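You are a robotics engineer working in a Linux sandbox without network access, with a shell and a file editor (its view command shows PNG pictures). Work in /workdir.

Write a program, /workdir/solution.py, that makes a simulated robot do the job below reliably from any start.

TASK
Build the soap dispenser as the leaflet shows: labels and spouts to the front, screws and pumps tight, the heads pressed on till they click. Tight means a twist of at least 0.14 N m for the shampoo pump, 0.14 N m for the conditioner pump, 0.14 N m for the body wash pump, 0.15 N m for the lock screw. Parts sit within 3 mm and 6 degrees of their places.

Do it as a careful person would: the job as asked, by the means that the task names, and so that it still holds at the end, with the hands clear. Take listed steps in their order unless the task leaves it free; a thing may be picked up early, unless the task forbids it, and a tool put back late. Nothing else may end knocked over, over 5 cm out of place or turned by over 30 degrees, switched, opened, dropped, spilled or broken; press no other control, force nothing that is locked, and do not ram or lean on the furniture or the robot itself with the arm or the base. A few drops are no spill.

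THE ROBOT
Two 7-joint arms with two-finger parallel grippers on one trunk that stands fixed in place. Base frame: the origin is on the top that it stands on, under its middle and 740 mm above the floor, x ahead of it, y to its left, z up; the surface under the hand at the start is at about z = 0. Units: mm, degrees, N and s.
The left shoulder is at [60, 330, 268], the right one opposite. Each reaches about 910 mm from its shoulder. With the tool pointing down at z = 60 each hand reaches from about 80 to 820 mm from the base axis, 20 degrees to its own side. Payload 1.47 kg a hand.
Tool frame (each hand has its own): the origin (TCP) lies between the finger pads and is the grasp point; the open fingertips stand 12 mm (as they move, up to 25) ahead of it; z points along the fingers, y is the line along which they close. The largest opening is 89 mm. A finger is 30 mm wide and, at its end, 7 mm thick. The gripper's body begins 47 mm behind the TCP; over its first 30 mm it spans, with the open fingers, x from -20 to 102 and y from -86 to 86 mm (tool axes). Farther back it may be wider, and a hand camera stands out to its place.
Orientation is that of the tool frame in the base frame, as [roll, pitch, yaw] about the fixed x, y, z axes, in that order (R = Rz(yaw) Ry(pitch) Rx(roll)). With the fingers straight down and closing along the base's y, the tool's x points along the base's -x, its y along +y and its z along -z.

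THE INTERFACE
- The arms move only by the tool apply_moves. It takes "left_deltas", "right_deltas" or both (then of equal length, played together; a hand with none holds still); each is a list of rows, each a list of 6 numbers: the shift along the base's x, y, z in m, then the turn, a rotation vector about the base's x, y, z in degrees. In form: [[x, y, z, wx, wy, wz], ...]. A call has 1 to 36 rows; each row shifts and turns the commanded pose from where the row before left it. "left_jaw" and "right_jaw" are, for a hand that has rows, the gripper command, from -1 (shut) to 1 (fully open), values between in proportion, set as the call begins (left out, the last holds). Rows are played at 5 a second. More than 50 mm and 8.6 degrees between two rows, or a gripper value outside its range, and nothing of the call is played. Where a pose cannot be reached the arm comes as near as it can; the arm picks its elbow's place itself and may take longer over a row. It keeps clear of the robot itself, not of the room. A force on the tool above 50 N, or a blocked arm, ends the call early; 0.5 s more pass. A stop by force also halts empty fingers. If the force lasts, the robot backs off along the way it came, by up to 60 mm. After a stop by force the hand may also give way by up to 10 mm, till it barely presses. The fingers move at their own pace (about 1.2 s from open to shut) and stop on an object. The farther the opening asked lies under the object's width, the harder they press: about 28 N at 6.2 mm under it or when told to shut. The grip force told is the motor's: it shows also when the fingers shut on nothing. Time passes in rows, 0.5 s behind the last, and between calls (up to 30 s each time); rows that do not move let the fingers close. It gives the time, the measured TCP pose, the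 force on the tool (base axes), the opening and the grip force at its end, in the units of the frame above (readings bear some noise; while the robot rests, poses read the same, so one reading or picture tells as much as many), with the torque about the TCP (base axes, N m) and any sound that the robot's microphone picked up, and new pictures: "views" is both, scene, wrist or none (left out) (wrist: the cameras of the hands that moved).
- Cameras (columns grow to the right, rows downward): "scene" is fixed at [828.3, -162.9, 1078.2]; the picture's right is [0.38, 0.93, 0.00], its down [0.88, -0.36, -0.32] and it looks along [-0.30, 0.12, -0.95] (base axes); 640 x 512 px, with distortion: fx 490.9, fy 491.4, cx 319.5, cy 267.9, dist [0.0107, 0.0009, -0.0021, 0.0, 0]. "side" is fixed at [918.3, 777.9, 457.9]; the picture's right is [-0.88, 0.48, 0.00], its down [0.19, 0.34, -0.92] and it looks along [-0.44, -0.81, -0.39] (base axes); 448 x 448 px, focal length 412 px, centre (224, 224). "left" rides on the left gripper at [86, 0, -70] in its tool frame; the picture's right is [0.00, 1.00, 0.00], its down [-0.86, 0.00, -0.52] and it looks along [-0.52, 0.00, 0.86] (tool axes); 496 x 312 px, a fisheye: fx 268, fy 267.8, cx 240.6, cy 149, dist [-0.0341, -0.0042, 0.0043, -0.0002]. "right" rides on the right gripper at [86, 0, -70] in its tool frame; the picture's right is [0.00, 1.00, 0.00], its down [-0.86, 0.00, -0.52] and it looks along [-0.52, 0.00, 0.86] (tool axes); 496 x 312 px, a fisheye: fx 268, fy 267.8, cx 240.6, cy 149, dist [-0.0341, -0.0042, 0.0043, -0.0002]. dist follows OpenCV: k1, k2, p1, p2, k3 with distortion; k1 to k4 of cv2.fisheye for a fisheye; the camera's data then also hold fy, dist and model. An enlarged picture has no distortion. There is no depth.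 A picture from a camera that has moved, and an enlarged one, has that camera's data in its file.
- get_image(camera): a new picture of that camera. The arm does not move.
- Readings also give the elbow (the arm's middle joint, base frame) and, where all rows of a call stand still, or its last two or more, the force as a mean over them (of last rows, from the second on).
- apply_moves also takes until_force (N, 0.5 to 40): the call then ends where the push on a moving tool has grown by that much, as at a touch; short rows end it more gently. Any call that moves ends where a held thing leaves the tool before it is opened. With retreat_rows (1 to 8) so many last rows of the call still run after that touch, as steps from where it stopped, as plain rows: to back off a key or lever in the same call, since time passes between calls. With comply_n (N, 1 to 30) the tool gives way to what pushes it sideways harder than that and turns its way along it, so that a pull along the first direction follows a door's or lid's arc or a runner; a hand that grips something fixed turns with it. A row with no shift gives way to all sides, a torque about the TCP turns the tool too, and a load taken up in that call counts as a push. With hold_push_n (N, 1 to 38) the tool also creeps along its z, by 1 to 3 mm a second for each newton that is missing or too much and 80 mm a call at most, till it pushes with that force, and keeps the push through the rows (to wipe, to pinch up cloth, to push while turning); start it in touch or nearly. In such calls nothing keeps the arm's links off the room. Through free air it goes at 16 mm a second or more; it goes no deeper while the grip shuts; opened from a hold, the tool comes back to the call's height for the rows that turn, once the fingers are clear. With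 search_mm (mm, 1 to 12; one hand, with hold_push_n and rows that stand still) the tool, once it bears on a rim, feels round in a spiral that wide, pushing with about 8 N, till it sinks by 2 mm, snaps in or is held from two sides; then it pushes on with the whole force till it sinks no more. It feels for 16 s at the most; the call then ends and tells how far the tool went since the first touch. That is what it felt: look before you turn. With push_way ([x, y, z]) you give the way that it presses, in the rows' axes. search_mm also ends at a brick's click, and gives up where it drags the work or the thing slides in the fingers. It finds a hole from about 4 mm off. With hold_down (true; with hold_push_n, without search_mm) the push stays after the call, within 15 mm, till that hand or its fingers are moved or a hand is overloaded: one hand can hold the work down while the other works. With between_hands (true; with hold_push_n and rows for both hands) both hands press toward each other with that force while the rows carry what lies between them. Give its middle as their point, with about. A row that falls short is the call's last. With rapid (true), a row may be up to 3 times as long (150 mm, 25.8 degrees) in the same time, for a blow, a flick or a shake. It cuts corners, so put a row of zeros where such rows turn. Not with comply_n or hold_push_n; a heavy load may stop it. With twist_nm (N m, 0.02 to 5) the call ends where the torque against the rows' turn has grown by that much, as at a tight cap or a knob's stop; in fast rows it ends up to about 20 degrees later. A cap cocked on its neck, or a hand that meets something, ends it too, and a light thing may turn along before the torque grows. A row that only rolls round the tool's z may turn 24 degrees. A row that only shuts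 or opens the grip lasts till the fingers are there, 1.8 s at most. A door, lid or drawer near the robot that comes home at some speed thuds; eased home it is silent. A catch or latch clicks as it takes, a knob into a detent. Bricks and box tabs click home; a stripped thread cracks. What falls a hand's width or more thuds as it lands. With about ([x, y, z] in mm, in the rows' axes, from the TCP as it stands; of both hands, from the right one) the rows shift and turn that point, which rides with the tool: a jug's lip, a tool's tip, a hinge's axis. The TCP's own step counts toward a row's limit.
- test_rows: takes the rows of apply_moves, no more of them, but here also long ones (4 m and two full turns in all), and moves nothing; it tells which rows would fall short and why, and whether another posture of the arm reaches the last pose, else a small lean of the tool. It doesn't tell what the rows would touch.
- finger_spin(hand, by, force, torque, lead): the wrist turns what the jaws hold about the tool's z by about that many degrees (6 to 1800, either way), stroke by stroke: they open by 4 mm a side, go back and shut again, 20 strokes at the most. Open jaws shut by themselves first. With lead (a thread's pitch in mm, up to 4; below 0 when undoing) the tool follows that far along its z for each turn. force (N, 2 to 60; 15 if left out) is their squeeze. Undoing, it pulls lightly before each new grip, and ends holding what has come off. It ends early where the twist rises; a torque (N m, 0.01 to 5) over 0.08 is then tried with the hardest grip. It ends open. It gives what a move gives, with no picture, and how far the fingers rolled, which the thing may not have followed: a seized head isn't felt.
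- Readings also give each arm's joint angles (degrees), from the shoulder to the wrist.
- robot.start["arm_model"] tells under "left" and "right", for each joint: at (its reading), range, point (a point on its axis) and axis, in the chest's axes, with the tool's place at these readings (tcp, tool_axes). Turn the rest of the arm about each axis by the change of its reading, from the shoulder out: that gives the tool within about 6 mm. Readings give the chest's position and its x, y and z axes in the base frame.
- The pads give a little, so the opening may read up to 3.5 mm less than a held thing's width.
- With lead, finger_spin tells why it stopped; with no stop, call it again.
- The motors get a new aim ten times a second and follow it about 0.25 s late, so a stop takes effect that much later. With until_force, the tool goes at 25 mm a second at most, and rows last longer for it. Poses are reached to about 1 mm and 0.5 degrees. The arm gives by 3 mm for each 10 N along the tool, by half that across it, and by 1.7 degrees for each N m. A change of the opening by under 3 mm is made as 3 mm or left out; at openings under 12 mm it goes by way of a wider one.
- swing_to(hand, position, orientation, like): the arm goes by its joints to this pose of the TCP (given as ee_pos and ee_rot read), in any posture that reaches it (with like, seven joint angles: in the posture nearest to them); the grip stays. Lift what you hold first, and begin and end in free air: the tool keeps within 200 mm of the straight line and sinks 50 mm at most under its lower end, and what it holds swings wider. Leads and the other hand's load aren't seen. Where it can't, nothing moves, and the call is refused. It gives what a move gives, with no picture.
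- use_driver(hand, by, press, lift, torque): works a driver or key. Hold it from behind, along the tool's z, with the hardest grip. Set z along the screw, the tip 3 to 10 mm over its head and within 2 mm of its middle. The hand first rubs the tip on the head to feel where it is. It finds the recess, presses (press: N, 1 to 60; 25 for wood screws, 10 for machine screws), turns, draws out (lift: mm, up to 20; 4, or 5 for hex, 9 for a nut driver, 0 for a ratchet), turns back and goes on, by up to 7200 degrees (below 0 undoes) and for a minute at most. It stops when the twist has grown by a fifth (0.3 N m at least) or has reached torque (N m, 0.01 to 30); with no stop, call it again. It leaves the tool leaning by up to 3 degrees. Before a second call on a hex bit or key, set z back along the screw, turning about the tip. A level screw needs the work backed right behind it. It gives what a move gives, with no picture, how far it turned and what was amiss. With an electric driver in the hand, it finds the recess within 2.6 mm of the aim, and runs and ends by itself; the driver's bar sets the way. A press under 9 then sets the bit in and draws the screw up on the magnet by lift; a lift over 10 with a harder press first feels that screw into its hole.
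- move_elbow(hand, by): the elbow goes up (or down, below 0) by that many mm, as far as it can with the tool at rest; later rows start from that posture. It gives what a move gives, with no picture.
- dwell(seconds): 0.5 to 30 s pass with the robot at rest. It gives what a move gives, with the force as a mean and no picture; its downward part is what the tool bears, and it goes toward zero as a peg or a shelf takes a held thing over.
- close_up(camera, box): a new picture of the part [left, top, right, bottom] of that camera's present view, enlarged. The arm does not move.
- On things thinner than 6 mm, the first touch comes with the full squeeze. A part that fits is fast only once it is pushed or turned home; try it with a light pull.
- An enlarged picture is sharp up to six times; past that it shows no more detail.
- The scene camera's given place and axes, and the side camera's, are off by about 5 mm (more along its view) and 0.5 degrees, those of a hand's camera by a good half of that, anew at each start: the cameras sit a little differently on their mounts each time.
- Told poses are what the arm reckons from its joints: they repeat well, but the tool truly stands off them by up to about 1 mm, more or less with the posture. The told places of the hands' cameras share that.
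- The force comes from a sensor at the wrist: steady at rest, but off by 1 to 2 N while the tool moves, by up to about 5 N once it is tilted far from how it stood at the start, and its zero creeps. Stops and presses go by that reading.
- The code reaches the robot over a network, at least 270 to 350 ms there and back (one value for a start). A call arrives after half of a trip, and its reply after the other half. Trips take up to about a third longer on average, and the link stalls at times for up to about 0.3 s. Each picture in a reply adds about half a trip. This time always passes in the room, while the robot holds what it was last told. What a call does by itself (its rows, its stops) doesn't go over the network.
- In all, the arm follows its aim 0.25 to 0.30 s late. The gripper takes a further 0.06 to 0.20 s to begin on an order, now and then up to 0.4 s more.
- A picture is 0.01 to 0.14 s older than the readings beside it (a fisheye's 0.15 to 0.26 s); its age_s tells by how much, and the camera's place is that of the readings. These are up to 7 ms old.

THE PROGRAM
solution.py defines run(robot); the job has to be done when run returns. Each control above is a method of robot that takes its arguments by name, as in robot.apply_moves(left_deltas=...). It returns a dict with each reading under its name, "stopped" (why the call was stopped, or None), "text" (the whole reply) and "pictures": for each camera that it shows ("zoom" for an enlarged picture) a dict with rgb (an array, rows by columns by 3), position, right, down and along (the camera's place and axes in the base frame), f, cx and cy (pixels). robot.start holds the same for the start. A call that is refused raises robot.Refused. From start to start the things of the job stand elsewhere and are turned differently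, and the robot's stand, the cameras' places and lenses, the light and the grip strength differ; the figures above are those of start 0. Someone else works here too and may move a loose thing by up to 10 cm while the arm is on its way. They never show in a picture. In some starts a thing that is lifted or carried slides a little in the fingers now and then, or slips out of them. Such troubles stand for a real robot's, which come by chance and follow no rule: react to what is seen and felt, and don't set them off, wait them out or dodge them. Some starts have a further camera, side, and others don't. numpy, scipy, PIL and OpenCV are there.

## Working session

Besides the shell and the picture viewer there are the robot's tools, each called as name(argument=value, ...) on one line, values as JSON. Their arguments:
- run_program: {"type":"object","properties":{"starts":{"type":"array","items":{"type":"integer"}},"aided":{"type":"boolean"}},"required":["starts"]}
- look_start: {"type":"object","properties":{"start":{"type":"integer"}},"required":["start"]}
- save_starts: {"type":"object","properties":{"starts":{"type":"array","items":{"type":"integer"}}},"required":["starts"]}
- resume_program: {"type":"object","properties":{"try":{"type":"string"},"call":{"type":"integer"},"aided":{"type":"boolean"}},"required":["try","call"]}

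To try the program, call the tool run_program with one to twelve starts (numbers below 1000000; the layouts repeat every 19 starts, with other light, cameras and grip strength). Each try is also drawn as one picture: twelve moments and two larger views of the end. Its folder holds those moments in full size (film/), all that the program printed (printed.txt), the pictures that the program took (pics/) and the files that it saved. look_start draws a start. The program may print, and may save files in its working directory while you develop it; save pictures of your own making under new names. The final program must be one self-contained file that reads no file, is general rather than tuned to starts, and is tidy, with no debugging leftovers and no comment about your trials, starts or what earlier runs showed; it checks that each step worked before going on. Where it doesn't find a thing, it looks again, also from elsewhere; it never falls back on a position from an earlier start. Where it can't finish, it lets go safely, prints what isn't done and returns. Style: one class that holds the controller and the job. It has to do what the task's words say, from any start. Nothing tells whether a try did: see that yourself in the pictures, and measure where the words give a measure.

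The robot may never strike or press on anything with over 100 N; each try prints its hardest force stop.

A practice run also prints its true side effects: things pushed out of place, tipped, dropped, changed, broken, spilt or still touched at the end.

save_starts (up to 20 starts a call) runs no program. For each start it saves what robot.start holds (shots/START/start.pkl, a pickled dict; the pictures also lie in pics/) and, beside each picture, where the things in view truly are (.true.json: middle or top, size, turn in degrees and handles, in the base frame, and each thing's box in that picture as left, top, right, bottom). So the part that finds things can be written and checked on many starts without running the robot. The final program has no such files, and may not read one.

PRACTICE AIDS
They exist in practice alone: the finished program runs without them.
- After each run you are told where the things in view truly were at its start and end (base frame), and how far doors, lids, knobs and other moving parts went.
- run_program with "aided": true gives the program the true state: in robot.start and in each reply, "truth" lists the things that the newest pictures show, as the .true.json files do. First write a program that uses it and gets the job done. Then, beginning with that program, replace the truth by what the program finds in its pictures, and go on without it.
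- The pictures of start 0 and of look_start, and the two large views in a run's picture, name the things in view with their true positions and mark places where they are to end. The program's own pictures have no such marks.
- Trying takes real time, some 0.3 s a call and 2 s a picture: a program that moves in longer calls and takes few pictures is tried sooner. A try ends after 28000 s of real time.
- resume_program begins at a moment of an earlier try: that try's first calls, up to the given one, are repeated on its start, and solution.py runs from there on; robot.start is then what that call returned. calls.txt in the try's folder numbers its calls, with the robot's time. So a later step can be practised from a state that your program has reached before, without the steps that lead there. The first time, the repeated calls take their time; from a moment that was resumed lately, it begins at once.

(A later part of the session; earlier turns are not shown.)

```bash
cd /workdir; cat src/c_parts.py src/d_search.py
```

```text
# ---------------------------------------------------------------- the parts

TRAY_FLOOR = 4.0
PLATE, POST_TOP, PAN_FLOOR, NECK_TOP, STEM_TOP = 10.0, 115.0, 4.0, 126.0, 139.0
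POCKET_Y, POCKET_PITCH, POST_X, PAN_Y = 20.0, 62.0, 104.0, -34.0
COLOURS = ("orange", "green", "blue")  # from left to right, as on the leaflet
CHROMAS = {"orange": (0.39, -0.48), "green": (-0.37, -0.31), "blue": (-0.40, 0.45), "yellow": (0.22, -1.07)}

# Models stand on z = 0 with their front toward -y; a head's spout points along x.
STAND = (Solid(229.3, 118.9, 1, 0, PLATE, 0, 0.5),
         Solid(179.9, 53.8, 1.5, PLATE, 19.8, 0, POCKET_Y),
         *(Solid(47.3, 47.3, 0.1, PLATE, 19.9, k * POCKET_PITCH, POCKET_Y, "hole") for k in (-1, 0, 1)),
         Solid(177.3, 47.2, 1.5, PLATE, 13, 0, PAN_Y), Solid(171.1, 41.1, 0.1, PLATE, 13, 0, PAN_Y, "hole"),
         *(rod(13.9, PLATE, POST_TOP, k * POST_X, POCKET_Y) for k in (-1, 1)),
         *(rod(6, POST_TOP, POST_TOP, k * POST_X, POCKET_Y, "mark") for k in (-1, 1)))
PAN = (Solid(169.8, 39.8, 2, 0, 14), Solid(164.2, 34.3, 0.1, PAN_FLOOR, 14, 0, 0, "hole"))
GRID = (Solid(161.8, 32, 1.5, 0, 3), Solid(24, 7.7, 1.5, 3, 23),
        *(Solid(4.5, 21.9, 0.1, 3, 3, side * (21.9 + 10.5 * k), 0, "mark") for side in (-1, 1) for k in range(6)))
FLASK = (Solid(45.8, 45.8, 4.9, 0.7, 104.7), rod(24.8, 104.7, NECK_TOP), rod(17.4, NECK_TOP, NECK_TOP, kind="mark"))
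YOKE = (Solid(227.4, 39.7, 8.2, 0, 6), *(rod(27, 0, 6, k * POCKET_PITCH, 0, "hole") for k in (-1, 0, 1)),
        *(rod(7.3, 0, 6, k * POST_X, 0, "hole") for k in (-1, 1)))
SCREW = (rod(5.9, 0.3, 18), rod(9.8, 18, 23.5))
PUMP = (rod(4.2, 0, 82), rod(13, 92, 105), rod(32.8, 105.4, 121.2), rod(30, 123, 123, kind="mark"),
        rod(7.3, 123, 137.5), rod(5, STEM_TOP, STEM_TOP, kind="mark"))
HEAD = (rod(22, 0, 16), rod(19, 17.8, 17.8, kind="mark"), Solid(36, 7.9, 1.5, 12.5, 16, 28, 0))
KEY = (rod(5.6, 0, 94), Solid(55.5, 17.5, 4, 94.3, 110.3))
RIM = (Solid(280, 270, 10, 0, 11.5), Solid(270, 260, 5, TRAY_FLOOR, 11.5, 0, 0, "hole"))
FLASK_TRAY = (*RIM, *(Solid(8, 78, 0.5, TRAY_FLOOR, 14, k * 85) for k in (-1, 1)))
BLOCK, HOLDER = (20, -108), (90, -108)  # where a tray holds the screws and the key
PUMP_TRAY = (*RIM, Solid(171, 38, 1, 111, 116, 0, 105), *(Solid(9, 38, 1, TRAY_FLOOR, 111, k * 81, 105) for k in (-1, 1)),
             Solid(71.8, 22, 2, TRAY_FLOOR, 16, *BLOCK), *(rod(6.6, 16, 16, x, -108, "mark") for x in (-2, 42)),
             Solid(31.7, 31.7, 2, TRAY_FLOOR, 44, *HOLDER))

LYING = shift(-11.9, 0, 2.4) @ turn(y=82)  # a screw on its side, its middle over the origin and its head toward x

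# Floor: the height at which a part waits. Level: the height of the outline that a search looks
# for. Period: the turn that leaves that outline the same.
Part = namedtuple("Part", "model floor level period colour", defaults=(None,))
PARTS = {"stand": Part(STAND, 0, 14, 360),
         "pump tray": Part(PUMP_TRAY, 0, 11.5, 180), "flask tray": Part(FLASK_TRAY, 0, 11.5, 180),
         "yoke": Part(YOKE, 14, 6, 180), "grid": Part(GRID, TRAY_FLOOR, 3, 180), "pan": Part(PAN, TRAY_FLOOR, 14, 180),
         "key": Part(KEY, TRAY_FLOOR, 110, 180, "yellow"),
         **{f"{colour} flask": Part(FLASK, TRAY_FLOOR, 104, 90, colour) for colour in COLOURS},
         **{f"{colour} pump": Part(PUMP, 11, 122, 0, colour) for colour in COLOURS},
         **{f"{colour} head": Part(HEAD, TRAY_FLOOR, 17, 360, colour) for colour in COLOURS}}
TRAYS = ("pump tray", "flask tray")
FIXTURES = ("stand", *TRAYS)
SCREWS = ("first screw", "second screw")
TABLE = ((250, 760), (-600, 600))

# The fingers close on this width, with the middle of their ends at this point, turned by one of
# the yaws and leaning by up to pitch. Period: the turn that does not matter to the part's seat.
# Depth: how far the part goes into its seat. Play: how loosely it fits there.
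Handling = namedtuple("Handling", "width point yaws pitch period depth play")
HANDLING = {"pan": Handling(2.8, (0, -18.6, 11.5), (0, 180), 10, 180, 3.5, 0.9),
            "grid": Handling(8, (0, 0, 16.5), (0, 180), 10, 180, 10, 1.6),
            "flask": Handling(46, (0, 0, 69), (0, 180), 12, 360, 10, 1.0),
            "yoke": Handling(40, (0, 0, 6.2), (0, 180), 0, 180, 21, 1.2),
            "screw": Handling(9.8, (0, 0, 24.5), (0,), 24, 30, 11.5, 0.8),
            "key": Handling(17.5, (0, 0, 100), (0, 180), 24, 180, 40, 1.2),
            "pump": Handling(33, (0, 0, 115), (0,), 12, 30, 109, 0.9),
            "head": Handling(22, (0, 0, 8.5), (0, -15, 15, 180, 165, 195), 10, 360, 10, 0.9)}


def kind_of(name):
    return name.split()[-1]


def model_of(name):
    return SCREW if name in SCREWS else PARTS[name].model


def upright(pose):
    return lean_of(pose) < 45


def turned(pose, period):
    """A pose at all the turns about its upright axis that are a period apart."""
    return [pose @ turn(z=spin) for spin in range(0, 360, period if upright(pose) else 360)]


# ---------------------------------------------------------------- the arms

SIDES = {"left": 1, "right": -1}
CAMERA = shift(86.2, 0, -70.35) @ turn(y=-31.15) @ turn(z=90)  # a hand camera in the tool's frame
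LONGEST = 640.0  # from a shoulder to its wrist
CORNER = 10.5    # from the middle of a finger's end to the centre of a rounded corner

Hold = namedtuple("Hold", "pose width opening cost")  # the tool in a part's frame


def fingertip(gap):
    """How far the fingertips stand ahead of the TCP at an opening."""
    return math.sqrt(55 ** 2 - ((gap - 17) / 2) ** 2) - 29.5


@lru_cache(maxsize=None)
def gripper(gap):
    """The hand in the tool's frame: fingers, links, body, the box on its back and, last, the camera."""
    tip = fingertip(gap)
    fingers = (Solid(width, depth, 0.1, tip - back, tip - front, 0, side * (gap + depth) / 2) for side in (-1, 1)
               for width, depth, front, back in ((24, 7, 0, 3), (31, 7, 3, 9), (31, 13.5, 9, 45),
                                                 (26, 30, 45, 58), (18, 46, 58, 85)))
    return (*fingers, Solid(52, 104, 12, -80, -47), Solid(64, 104, 16, -115, -80), Solid(76, 104, 20, -150, -115),
            Solid(24, 40, 0.1, -118, -80, -45), Solid(50, 12, 0.1, -130, -88, 60), Solid(34, 28, 0.1, -98, -66, 95))


def opening_for(width):
    return max(round(width + 10), 14)


def grasp(point, yaw, pitch, width, offset=0.0, roll=0.0):
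    """The tool's pose with the fingers' ends, or a place this offset from their middle, at a point.

    Rolled, it stands back as far as its lower finger would sink.
    """
    back = abs(math.tan(math.radians(roll))) * (width / 2 + 8)
    return shift(*point) @ downward(yaw) @ turn(x=roll) @ turn(y=pitch) @ shift(-offset, 0, 5 - back - fingertip(width))


@lru_cache(maxsize=None)
def holds(kind):
    """The ways to hold a kind of part."""
    width, point, yaws, steepest = HANDLING[kind][:4]
    pitches = np.linspace(-steepest, steepest, 2 * math.ceil(steepest / 12) + 1)
    result = [Hold(grasp(point, yaw, pitch, width, offset), width, opening_for(width), (abs(wrap(yaw, 180)) + abs(offset)) / 30)
              for yaw in yaws for pitch in pitches for offset in ((0, -7, 7) if kind == "head" else (0,))]
    if kind == "screw":
        # A lying screw is pinched with the fingers' lower corners: across its head or from end to end.
        head, middle = (8.7, 0, 5.7), (0, 0, 5.7)
        lying = [(head, 180, pitch, width, -CORNER, 0) for pitch in (45, 52)]
        for pitch, side in [(0, 0)] + [(way * pitch, -way) for pitch in (0, 12, 24) for way in (-1, 1)]:
            lying += [(head, yaw, pitch, width, CORNER * side, roll) for yaw in (0, 180) for roll in (0, -9, 9)]
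            lying += [(middle, 90 * way + askew, pitch, 24, (CORNER + 3) * side, roll * way)
                      for way in (-1, 1) for askew in (0, -14, 14) for roll in (0, -9)]
        result += [Hold(inv(LYING) @ grasp(*grip), grip[3], round(grip[3] + 5),
                        grip[3] / 20 + (abs(grip[5]) + abs(wrap(grip[1], 90))) / 5) for grip in lying]
    return result


def shoulder(hand):
    return np.array([60.0, 330.0 * SIDES[hand], 268.0])


def wrist(hand, pose):
    """Three points along the wrist behind the tool; the last is where the forearm ends."""
    points = apply(pose, [[0, 0, -190], [0, 0, -275], [0, 0, -247]])
    arm = points[2] - shoulder(hand)
    across = arm - (arm @ pose[:3, 2]) * pose[:3, 2]
    points[2] -= 76 * across / np.linalg.norm(across)
    return points


def bearing(hand, pose):
    return heading(pose[:3, 3] - shoulder(hand))


def tool_yaw(pose):
    return heading(pose[:, 1]) + 90


def wrist_turn(hand, pose):
    """How far the tool is turned from the middle of the wrist's range."""
    return wrap(tool_yaw(pose) - bearing(hand, pose))


def strain(hand, pose, gap, rise, reliefs):
    """How awkward it is to come down on a pose from this rise; infinite if the arm cannot.

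    The reliefs hold the things round about with a tight, a wide and a broad margin.
    """
    lean, wound = 180 - lean_of(pose), abs(wrist_turn(hand, pose))
    if lean > 55 or wound > 160 - 0.8 * lean:
        return np.inf
    joints = wrist(hand, pose)
    stretch = max(np.linalg.norm(joints[2] + [0, 0, up] - shoulder(hand)) for up in (0, rise))
    if stretch > LONGEST or headroom(reliefs[2], joints).min() < 55:
        return np.inf
    local = surface(gripper(gap))
    points = apply(pose, local)
    tight, wide = headroom(reliefs[0], points), headroom(reliefs[1], points)
    if tight.min() < 0.2 or wide[local[:, 2] < -30].min() < 2.5:
        return np.inf
    return (wound / 115) ** 4 + (lean / 25) ** 2 + (max(stretch - 580, 0) / 50) ** 2 + 0.02 * (wide < 0).sum()


# ---------------------------------------------------------------- searching

def chroma(image):
    """Red and blue against green, whatever the brightness."""
    light = np.log(np.asarray(image, np.float32) + 6.0)
    return light[..., [0, 2]] - light[..., [1]]


def likeness(image, colour, tint):
    """How much pixels have a colour, from 0 to 1. Tint: the chroma of the bare table."""
    wanted = np.array(CHROMAS[colour], np.float32)
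    size = np.linalg.norm(wanted)
    seen = chroma(image) - np.float32(tint)
    along, across = seen @ wanted / size ** 2, seen @ (wanted[::-1] * np.float32([1, -1])) / size ** 2
    return np.clip(2.5 * along - 0.5, 0, 1) * np.exp(-(across / (0.45 * np.maximum(along, 0.4))) ** 2)


def overhead(views, level, area, cell):
    """The views laid flat on a level, rows along x; also each cell's place and whether it is seen."""
    xs, ys = (np.arange(low, high, cell) for low, high in area)
    places = np.stack(np.meshgrid(xs, ys, [level], indexing="ij"), -1)[:, :, 0]
    image, margin = np.zeros(places.shape, np.float32), np.zeros(places.shape[:2])
    for view in views:
        pixels = project(view, places)
        inside = np.minimum(pixels, np.array(view["image"].shape[1::-1]) - 1 - pixels).min(-1)
        better = inside > margin
        image[better], margin[better] = sample(view["image"], pixels)[better], inside[better]
    return image, places, margin > 2


def search(views, part, area, tint, cell=1.6, keep=7):
    """The likeliest poses of a part that stands somewhere in the area."""
    image, places, seen = overhead(views, part.floor + part.level, area, cell)
    shape = [cv2.getOptimalDFTSize(size) for size in seen.shape]
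    spectrum = fft2(edge_field(image, 1.2) @ np.complex64([1, 1j]) * seen, shape)
    points, tangents, shown = contour(part.model, np.array([0, 0, 1e4]), cell)
    near = shown & (np.abs(points[:, 2] - part.level) < 6) & (tangents[:, 2] == 0)
    points, tangents = points[near], tangents[near]
    count = max(1, round(math.radians(part.period) * np.abs(points[:, :2]).max() / cell / 2.5))
    best, yaws = np.zeros(seen.shape), np.zeros(seen.shape)
    for yaw in np.arange(count) * part.period / count:
        cells = np.round(apply(turn(z=yaw), points)[:, :2] / cell).astype(int) % shape
        stencil = np.zeros(shape, np.complex64)
        np.add.at(stencil, tuple(cells.T), (apply(turn(z=yaw), tangents) @ [1, -1j, 0]) ** 2 / len(points))
        score = ifft2(spectrum * fft2(stencil).conj()).real[:len(seen), :seen.shape[1]]
        yaws[score > best] = yaw
        best = np.maximum(best, score)
    if part.colour:
        best *= cv2.GaussianBlur(likeness(image, part.colour, tint), (0, 0), 6 / cell) + 0.2
    poses = []
    for _ in range(keep):
        index = np.unravel_index(np.argmax(best), best.shape)
        poses.append(flat(*places[index][:2], part.floor, yaws[index]))
        best[np.linalg.norm(places - places[index], axis=2) < 8] = 0
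    return poses


def dark_spots(views, area, near, others, tint):
    """The places of small dark things in the open; clear ones and those close to near come first."""
    image, places, seen = overhead(views, 17, area, 1.0)
    light = np.log(image.mean(2) + 10)
    dark = cv2.morphologyEx(light, cv2.MORPH_BLACKHAT, cv2.getStructuringElement(cv2.MORPH_ELLIPSE, (21, 21)))
    grey = np.exp(-((chroma(image) - np.float32(tint)) ** 2).sum(2) / 0.5 ** 2)
    dark = cv2.GaussianBlur(dark * grey, (0, 0), 3.0) * seen
    peaks = (dark == cv2.dilate(dark, np.ones((13, 13)))) & (dark > 0.1)
    ranks = dark[peaks] / (1 + (np.linalg.norm(places[peaks] - near, axis=1) / 70) ** 2)
    spots = places[peaks][np.argsort(-ranks)]
    spots = spots[ground(relief(others, 10), spots) < 100]
    return spots[np.any([in_sight(view, spots, others) for view in views], 0)]


def darkness(view, point):
    """How much darker than their surroundings the narrow things near a point show, from 0 to 1."""
    size = 2 * round(7 / grain(view, point)) + 1
    light = np.log(view["image"].max(2) + 4)
    return np.clip(cv2.morphologyEx(light, cv2.MORPH_BLACKHAT, np.ones((size, size))) / 0.8, 0, 1)


def silhouette(view, dark, pose, others, shifts):
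    """For level shifts of a screw's pose: how much darker it shows than a narrow band round it."""
    eye = apply(inv(pose), view["pose"][:3, 3])
    across = np.array([-eye[1], eye[0], 0]) / np.linalg.norm(eye[:2])
    spots = np.array([side * across + [0, 0, z] for z in np.arange(-5.25, 30, 1.5) for side in np.arange(-7.2, 7.3, 1.2)])
    behind = spots + 0.3 * (spots - eye)
    inner, rim, outer = (hidden(grown(SCREW, by), behind, eye) for by in (0, 0.9, 2.4))
    points = apply(pose, spots)
    weights = in_sight(view, apply(pose, spots + 0.03 * (eye - spots)), others) * inner / inner.sum()
    weights = weights - in_sight(view, points) * (outer & ~rim) / (outer & ~rim).sum()
    used = weights != 0
    return sample(dark, project(view, points[used] + shifts[:, None])) @ weights[used] if used.any() else np.zeros(len(shifts))


def fit_screw(views, starts, span, others):
    """The screw's pose within span of one of the starts that suits the views best, and its score."""
    darks = [darkness(view, starts[0][:3, 3]) for view in views]

    def best_near(start, offsets):
        shifts = np.array([(x, y, 0.0) for x, y in product(offsets, repeat=2)])
        scores = np.mean([silhouette(view, dark, start, others, shifts) for view, dark in zip(views, darks)], 0)
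        return shift(*shifts[scores.argmax()]) @ start, scores.max()

    rough = sorted((best_near(start, np.arange(-span, span + 0.1)) for start in starts), key=lambda each: -each[1])
    pose, score = best_of(best_near(pose, np.arange(-2, 2.1, 0.5)) for pose, _ in rough[:12])
    pivot = shift(*apply(pose, [0, 0, 12]))
    return refine(views, SCREW, pose, pivot, (0.5, 0.5, 0, 0, 0, 3 * (not upright(pose))), others, (0.9, 0.6, 0.4)), score


def colour_share(views, part, pose, tint):
    """How much of a part's faces shows its colour."""
    shares = [np.zeros(1)]
    for view in views:
        eye = apply(inv(pose), view["pose"][:3, 3])
        solid = max(part.model, key=lambda s: s.width * s.depth * (s.high - s.low))
        rim, normals = outline(solid, 3.0)
        rings = [np.column_stack([rim - 2.5 * normals, np.full(len(rim), solid.high)]),
                 np.column_stack([rim, np.full(len(rim), solid.high - 5)])]
        points = np.vstack(rings)
        points = apply(pose, points[~hidden(part.model, points, eye)])
        points = points[in_sight(view, points)]
        if len(points):
            shares.append(likeness(sample(view["image"], project(view, points)), part.colour, tint))
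    return float(np.concatenate(shares).mean())


def shows_label(view, pose):
    """Whether the front of a flask at this pose is paler in its middle than near its ends."""
    middle, ends = (np.median(sample(view["image"], project(view, apply(pose, points))).mean(1))
                    for points in ([[x, -23, z] for x in range(-12, 13, 4) for z in heights]
                                   for heights in (range(34, 80, 4), (12, 16, 93, 97))))
    return middle > 1.3 * ends


def table_tint(views, stand):
    """The chroma of the table round the stand."""
    rim, normals = outline(STAND[0], 6.0)
    points = apply(stand, np.column_stack([rim + 14 * normals, np.zeros(len(rim))]))
    return np.median(np.vstack([chroma(sample(view["image"], project(view, points)))[in_sight(view, points)]
                                for view in views]), axis=0)
```

```bash
cd /workdir; cat src/a_geom.py; cat dev/harness.py; cat dev/t5.py; cat build.sh; cat dev/mock.py
```

```text
"""Builds the soap dispenser of the leaflet with two arms.

Every part is a small solid model whose edges are fitted to pictures. The scene camera tells
roughly where things are; the hand cameras, calibrated on the stand, measure each part before it
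is gripped, again in the fingers, and the place where it goes. Lengths are mm, angles degrees.
"""
import math
from collections import namedtuple
from functools import lru_cache, partial
from itertools import product

import cv2
import numpy as np
from scipy.fft import fft2, ifft2
from scipy.optimize import least_squares
from scipy.spatial.transform import Rotation


# ---------------------------------------------------------------- poses (4 x 4 matrices)

def shift(x=0.0, y=0.0, z=0.0):
    pose = np.eye(4)
    pose[:3, 3] = x, y, z
    return pose


def turn(x=0.0, y=0.0, z=0.0):
    pose = np.eye(4)
    pose[:3, :3] = Rotation.from_rotvec([x, y, z], degrees=True).as_matrix()
    return pose


def flat(x, y, z, yaw):
    return shift(x, y, z) @ turn(z=yaw)


def nudge(step):
    """The pose for six numbers: a shift and a rotation vector."""
    return shift(*step[:3]) @ turn(*step[3:])


def inv(pose):
    return np.linalg.inv(pose)


def apply(pose, points):
    return np.asarray(points, float) @ pose[:3, :3].T + pose[:3, 3]


def heading(vector):
    return math.degrees(math.atan2(vector[1], vector[0]))


def yaw_of(pose):
    return heading(pose[:, 0])


def lean_of(pose):
    return math.degrees(math.acos(np.clip(pose[2, 2], -1, 1)))


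def wrap(angle, period=360.0):
    return (angle + period / 2) % period - period / 2


def apart(a, b):
    """The distance of two poses, seen from above."""
    return float(np.linalg.norm(a[:2, 3] - b[:2, 3]))


def differ(a, b, distance, angle):
    error = inv(a) @ b
    return (np.linalg.norm(error[:3, 3]) > distance
            or Rotation.from_matrix(error[:3, :3]).magnitude() > math.radians(angle))


def downward(yaw, pitch=0.0):
    """The tool pointing down with its camera toward yaw; pitch swings the fingers that way."""
    return turn(z=yaw) @ turn(x=180) @ turn(y=pitch)



# ================= development harness (not part of the final program)
import pickle, time, traceback, base64, zlib, os
np.set_printoptions(suppress=True, precision=2, linewidth=170)
def xyzw(p): return np.array([*p[:3,3],yaw_of(p),lean_of(p)])
def six(p): return np.array([*p[:3,3],*Rotation.from_matrix(p[:3,:3]).as_rotvec(degrees=True)])
def draw(view,items,gain=1.3,others=()):
    im=(255*(np.clip(view['rgb'][...,::-1],0,255)/255.)**(1/gain)).astype(np.uint8).copy()
    for model,pose in items:
        pts,px,n=visible_edges(view,model,pose,spacing(model),others)
        if not len(pts): continue
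        o,t=nearest_edges(view,px,n,max(.45/grain(view,apply(pose,pts.mean(0))),1))
        for p,k in zip(px,t): cv2.circle(im,tuple(int(v) for v in p*16),14,(0,255,0) if k>.5 else(0,0,255),-1,cv2.LINE_AA,4)
    return im
def slim(v): return {k:x for k,x in v.items() if k not in('image','fields')}
T0=time.time(); LOG=[]; FITS=[]; COUNT=[0]; LOUD=[False]
def log(*a):
    line=f'[{COUNT[0]} {time.time()-T0:.0f}] '+' '.join(str(x) for x in a); LOG.append(line)
    if LOUD[0]: print(line)
    open('log.txt','a').write(line+'\n')
_fit=fit; PEND=[]; SAVE=[True]
def fit(views,model,pose,spans,others=(),step=1.0,pivot=None):
    r=_fit(views,model,pose,spans,others,step,pivot)
    PEND.append((views,model,pose,spans,others,step,pivot,r)); return r
def flush(tag,pose=None):
    if not PEND: return
    views,model,start,spans,others,step,pivot,r=max(PEND,key=lambda p:p[7][1]) if pose is None else min(PEND,key=lambda p:np.abs(p[7][0]-pose).sum()); PEND.clear()
    k=len(FITS); FITS.append(dict(tag=tag,views=[slim(v) for v in views],model=[tuple(s) for s in model],start=start,spans=spans,others=[([tuple(s) for s in m],p) for m,p in others],step=step,pivot=pivot,pose=r[0],score=r[1],call=COUNT[0]))
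    for v in FITS[-1]['views']: v['screens']=[([tuple(s) for s in m],p) for m,p in v['screens']]
    log(f'  fit{k}',tag,xyzw(r[0]),'d',six(inv(start)@r[0]),f'score {r[1]:.2f}')
    im=draw(views[-1],[(model,r[0])],others=others); cv2.putText(im,f'{k} c{COUNT[0]} {tag} {r[1]:.2f}',(3,14),0,.5,(0,255,255),1); cv2.imwrite(f'fit{k:03}.jpg',im)
class Dev(Builder):
    truth={}
    def call(self,control,**a):
        COUNT[0]+=1
        r=Builder.call(self,control,**a)
        for t in r.get('truth') or []:
            old=self.truth.get(t['name']); self.truth[t['name']]=t
            if t['name']!='lock screw' and old and np.abs(np.array(old['centre'])-t['centre']).max()>0.5 and 'tray' not in t['name'] and 'towel' not in t['name'] and 'leaflet' not in t['name']: log('      TRUE',t['name'],t['centre'],t['yaw'],'tilt',t['tilt'])
        sc=[(t['centre'],t['tilt']) for t in r.get('truth') or [] if t['name']=='lock screw']
        new=[x for x in sc if x not in self.truth.setdefault('screws',[])]
        if new: self.truth['screws']+=new; log('      TRUE screw',new)
        if control not in('get_image','close_up'):
            h='left' if any('left' in str(k) for k in list(a)+[a.get('hand')]) else 'right'
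            opts={k:v for k,v in a.items() if 'deltas' not in k}
            extra={k:v for k,v in r.items() if k not in self.robot.start and k!='truth' and 'mean force' not in k and 'joints allow' not in k and not k.startswith('stopped in') and not (control=='move_elbow' and 'out of reach' in k)}
            if control=='test_rows': log('   ',r['text'][:600].replace('\n',' / '))
            else: log('   ',h[0],control if control!='apply_moves' else len(a[h+'_deltas']),opts or '',f"t{r['t']:.0f}",xyzw(self.reading(h))[:3],f'y{tool_yaw(self.reading(h)):.0f} l{180-lean_of(self.reading(h)):.1f}','F',np.array(r[h+'_wrist_force']),'T',np.array(r[h+'_torque']),'gap',r[h+'_finger_gap'],r[h+'_gripper_force'],'J',[round(j) for j in r[h+'_joint angles']],(r['stopped'] or '')[:18],extra or '')
            if control not in('apply_moves','test_rows','move_elbow') or (r['stopped'] and 'as much as was asked' not in r['stopped']): log('      TEXT',' / '.join(l for l in r['text'].split('\n') if not l.startswith(('left_','right_','chest','t:','left joints','right joints')))[:500])
        return r
    def note(self,what,*a):
        if what=='calibrated': log('mount',a[0],six(a[1]),'stand',xyzw(a[2]),np.round(a[3],2)); PEND.clear()
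        elif what=='find':
            f=sorted(a[1],key=lambda x:-x[1]); log('find',a[0],xyzw(f[0][0]),np.array([x[1] for x in f[:4]])); PEND.clear()
        elif what=='inspect':
            f=sorted(a[0],key=lambda x:-x[1]*x[2]); log('inspect',[(xyzw(p).round(1).tolist(),round(x,2),round(y,2)) for p,x,y in f[:3]]); flush('inspect',f[0][0])
        elif what=='plan':
            name,(hand,hold),take,cost,start,goal,aside=a; t=start@hold.pose
            log('PLAN',name,hand,f'w{hold.width} take {take:.1f} lean {180-lean_of(t):.0f} wound {wrist_turn(hand,t):.0f} cost {cost:.1f}','ASIDE '+str(xyzw(goal)) if aside else '')
        elif what=='shove': log('SHOVE',a[:3],[xyzw(p) for p in a[3:] if p is not None])
        else: log(what,*[six(x) if getattr(x,'shape',0)==(4,4) else x for x in a])
        if what=='FAILED':
            try: self.snap('failed',self.places['stand'][:3,3] if 'stand' in self.places else (500,0),250)
            except Exception as e: log('snap',e)
    def measure(self,views,name,spans):
        PEND.clear(); r=Builder.measure(self,views,name,spans); flush(name); return r
    def check_load(self,view,widely):
        PEND.clear(); Builder.check_load(self,view,widely); flush('held '+self.load.name,self.tools[self.load.hand]@self.load.grip)
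    def face_front(self,name):
        Builder.face_front(self,name); flush('label'); log('front',xyzw(self.places[name]))
    def attempt(self,step):
        self.checkpoint(step.what); return Builder.attempt(self,step)
    def only(self,*words):
        all_=list(Builder.steps(self)); self.steps=lambda:[s for s in all_ if any(w in s.what for w in words)]; self.build(); del self.steps
    def layout(self):
        t=[t for t in self.robot.start['truth'] if t['name']=='dispenser stand'][0]['centre']
        return min(STANDS,key=lambda k:np.linalg.norm(np.array(STANDS[k])-t[:2]))
    def checkpoint(self,tag):
        d={k:v for k,v in self.__dict__.items() if k not in('robot','state','steps')}
        pickle.dump(d,open(f'ck_{COUNT[0]}.pkl','wb')); log('CHECKPOINT',tag)
    @classmethod
    def resume(cls,robot,path):
        b=cls.__new__(cls); b.__dict__.update(pickle.load(open(path,'rb'))); b.robot=robot; b.state=robot.start; b.truth={}
        COUNT[0]=int(path.split('_')[-1][:-4]); return b
    def snap(self,tag,centre,half=130):
        v=self.look('scene',((Solid(2*half,2*half,1,0,half),),shift(*centre[:2])),margin=0); cv2.imwrite(f'snap_{COUNT[0]}_{tag}.jpg',np.clip(v['rgb'][...,::-1],0,255).astype(np.uint8)); return v
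def guarded(f):
    def run(robot):
        try: f(robot)
        except Exception: log(traceback.format_exc()); print(traceback.format_exc()[-900:])
        finally: pickle.dump(FITS,open('fits.pkl','wb'))
    return run
STANDS={0: [496.0, 10.0], 1: [492.0, 5.0], 2: [488.0, -3.0], 3: [449.0, 70.0], 4: [460.0, 23.0], 5: [478.0, -14.0], 6: [537.0, -1.0], 7: [503.0, -38.0], 8: [484.0, 55.0], 9: [561.0, 32.0], 10: [557.0, -82.0], 11: [539.0, 96.0], 12: [528.0, 6.0], 13: [551.0, 50.0], 14: [423.0, -34.0], 15: [525.0, -105.0], 16: [536.0, 51.0], 17: [537.0, 77.0], 18: [558.0, -124.0]}
ATTEMPTS=3
class T5(Dev):
    driver=False
    def tighten(self,screw):
        if self.driver and screw==SCREWS[0]:
            self.driver=False
            if not self.load: self.take("key","stand",*(self.key_seats(each) for each in SCREWS))
            hand,reliefs=self.load.hand,self.reliefs()
            seat=min(self.key_seats(screw),key=lambda pose: sum(min(50,strain(hand,self.tool_for(self.places["stand"]@pose@turn(z=-by)),18,35*(by==0),reliefs)) for by in(0,33,66)))
            goal=self.align(screw,inv(self.mounted[screw])@seat,RECESS)
            if 180-lean_of(goal)<3:
                self.move(hand,shift(z=7)@goal); log('DRIVER goal',xyzw(goal))
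                r=self.call('use_driver',hand=hand,by=400,press=10,lift=5,torque=0.24); self.tools[hand]=self.reading(hand)
                self.rise(hand,12,step=3)
                if r['stopped'] and 'no recess' not in r['stopped']: return
        self.tries=9
        Dev.tighten(self,screw)
    def build(self):
        steps=list(self.steps()); bad=[]
        while steps:
            step=min((s for s in steps if s.stage==steps[0].stage),key=lambda s:self.hemmed_in(s.part)); steps.remove(step)
            try: ok=self.attempt(step)
            except Exception: log(traceback.format_exc()); ok=False
            if not ok:
                bad.append(step.what)
                if step.stage in(1,4,5): break
                if self.load and self.load.name!='key':
                    try: self.withdraw(); self.set_down(self.load.origin)
                    except Exception: log(traceback.format_exc()); break
                w=step.what.split()
                if 'screw' in step.what: steps=[s for s in steps if ' '.join(w[-2:]) not in s.what or step.stage>6.15]
                if 'pump' in step.what: steps=[s for s in steps if w[-2]+' head' not in s.what]
        self.finish(); print('BAD',bad,[s.what for s in steps]); log('END',bad)
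@guarded
def run(robot):
    b=T5(robot); L=b.layout(); log('LAYOUT',L); b.driver=L in(2,8,6,16,17)
    b.build()
    b.snap('end',b.places['stand'][:3,3])
#!/bin/bash
# ./build.sh            final program;  ./build.sh dev/tN.py   with harness and test script
cd /workdir
if [ -z "$1" ]; then cat src/*.py > solution.py; else cat src/*.py dev/harness.py "$1" > solution.py; fi
python3 -m py_compile solution.py && (python3 -m pyflakes solution.py 2>/dev/null | grep -v "imported but\|redefinition" | head; true)
exec(open('/workdir/dev/s3.py').read().split("if __name__")[0])
LY={2:(-5,-124,0),18:(1,-126,180),8:(-3,-91,180),14:(29,-91,15),15:(-23,-99,85),3:(30,-159,120)}
def true_screws(s,A):
    out=[]
    for x in truth(s)['lock screw']:
        if x['tilt']>45:
            a=LY[s]; out.append(A@flat(a[0],a[1],4 if a[1]>-140 else 0,a[2])@LYING)
        else: out.append(shift(*x['centre'][:2],4))
    if len(out)<2: out.append(A@shift(-2,-108,4))
    return out
class Refused(Exception): pass
class Mock:
    Refused=Refused
    def __init__(self,s):
        self.start=pickle.load(open(f'/workdir/shots/{s}/start.pkl','rb')); self.st=dict(self.start); self.t=0; self.calls=0; self.pics=0; self.low=(99,)
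        self.T={}
        for h in SIDES:
            p=shift(*self.st[h+'_ee_pos']); p[:3,:3]=Rotation.from_euler('xyz',self.st[h+'_ee_rot'],degrees=True).as_matrix(); self.T[h]=p
        self.j7={h:self.st[h+'_joint angles'][6] for h in SIDES}; self.maxj=0; self.far=0
    def reply(self,stopped=None):
        r=dict(self.st); self.calls+=1
        for h,p in self.T.items():
            r[h+'_ee_pos']=p[:3,3].tolist(); r[h+'_ee_rot']=Rotation.from_matrix(p[:3,:3]).as_euler('xyz',degrees=True).tolist()
            r[h+'_joint angles']=[0]*6+[self.j7[h]]; r[h+'_elbow']=shoulder(h)+[0,0,200]
        r['stopped']=stopped; r['t']=self.t; return r
    def apply_moves(self,**a):
        for h in SIDES:
            if h+'_deltas' in a:
                rows=np.array(a[h+'_deltas']); assert len(rows)<=36; self.t+=len(rows)*.2+.9
                assert np.linalg.norm(rows[:,:3],axis=1).max()<=.05 and np.linalg.norm(rows[:,3:],axis=1).max()<=8.6,rows
                if h+'_jaw' in a:
                    g=44.5*(a[h+'_jaw']+1); self.st[h+'_finger_gap']=g if g>1 else self.b.lasthold.width; self.st[h+'_gripper_force']=0 if g>1 else 28
                b=self.b; skip=b.touching
                R=relief(b.world(skip),0); gp=surface(gripper(round(self.st[h+'_finger_gap'])))
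                if a.get('until_force',0)>=18: rows=rows[:3]
                ab=self.T[h][:3,3]+a['about'] if 'about' in a else None
                for r in rows:
                    p=self.T[h]; c=p[:3,3] if ab is None else ab; q=shift(*(c+1000*r[:3]))@turn(*r[3:])@shift(*-c)@p
                    self.j7[h]+=SIDES[h]*wrap(wrist_turn(h,q)-wrist_turn(h,p)); self.T[h]=q; self.maxj=max(self.maxj,abs(self.j7[h]))
                    if 'until_force' in a: self.t+=max(0,np.linalg.norm(r[:3])*1000/25-.2)
                    self.low=min(self.low,(round(headroom(R,apply(q,gp)).min(),1),b.what,self.calls))
                    d=np.linalg.norm(wrist(h,q)[2]-shoulder(h))
                    if d>642: print('   stretch',round(d),b.what,q[:3,3].round())
                    self.far=max(self.far,d)
        return self.reply('twist' if 'twist_nm' in a or a.get('until_force',0)>=18 else None)
    def finger_spin(self,hand,by,lead,**a):
        self.T[hand]=shift(z=-(6.5 if lead==1 else 8.5))@self.T[hand]; self.t+=100; return self.reply('hard')
    def move_elbow(self,**a): return self.reply()
class MB(Builder):
    touching=None; what=''
    def look(self,*a,**k): self.robot.pics+=1; self.robot.t+=.6
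    def survey(self):
        self.overview(); self.places.update(self.TP)
        for hand in SIDES:
            stand=self.places['stand']
            for spin,height in((-115,175),(-40,215),(40,165),(115,190)): self.look_from(hand,bearing(hand,stand)+spin,40,height,STAND,stand,10)
    def find_screws(self):
        self.overview()
        for n,p in zip(SCREWS,sorted(self.TS,key=lean_of)):
            spot=shift(*p[:2,3]); hand=self.nearer_hand(shift(y=100)@spot)
            for spin in(-60,60): self.look_from(hand,bearing(hand,spot)+spin,10,75,(rod(60,0,30),),spot,4)
            self.places[n]=p
    def face_front(self,name):
        hand=self.nearer_hand(self.places[name]); P=sorted(turned(self.places[name],90),key=lambda p:p[0,1])
        for p in P[:3]:
            self.look_from(hand,yaw_of(p)-90,45,185,FLASK,p,10)
            if not differ(p,self.places[name],1,1): break
    def measure(self,*a): return True
    def check_load(self,*a,**k): pass
    def take(self,name,*a): self.touching=name; Builder.take(self,name,*a)
    def spin(self,name,*a): self.touching=name; Builder.spin(self,name,*a)
    def sink(self,goal,within=1.6): Builder.sink(self,shift(z=(7+2)*(within>5)+1.5*(within<5))@goal,within)
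    def recover(self,n): self.withdraw()
    def attempt(self,st): self.what=st.what; return Builder.attempt(self,st)
    def inspect(self,spot): return self.pushed,1
    def shove(self,name): self.touching=name; self.pre=self.places[name]; Builder.shove(self,name)
    def note(self,w,*a):
        if w=='shove':
            cost,hand,gap,st,en=a
            if cost<np.inf: d=en[:3,3]-st[:3,3]; d*=1-4/np.linalg.norm(d); self.pushed=shift(*d)@self.pre; self.plans.append(f'SHOVE{hand[0]}{180-lean_of(st):.0f}g{gap}d{np.linalg.norm(d):.0f}/{cost:.1f}')
        if w=='plan':
            name,(hand,hold),take,cost,start,goal,aside=a; self.lasthold=hold
            tool=start@hold.pose
            self.plans.append(f"{''.join(x[0] for x in name.split()) if ' ' in name else name[:2]}:{hand[0]}{180-lean_of(tool):.0f}/{take:.1f}+{cost:.1f}"+('*' if aside else ''))
if __name__=='__main__':
  for s in map(int,sys.argv[1:]):
    t=time.time(); r=Mock(s); b=MB(r); r.b=b; b.plans=[]; b.TP=true_places(s); b.TS=true_screws(s,b.TP['pump tray'])
    b.build(); print(s,f't{r.t:.0f} calls{r.calls} pics{r.pics} j7 {r.maxj:.0f} far{r.far:.0f} low',r.low,f'{time.time()-t:.0f}s\n  ',' '.join(b.plans[6:]),flush=True)
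```

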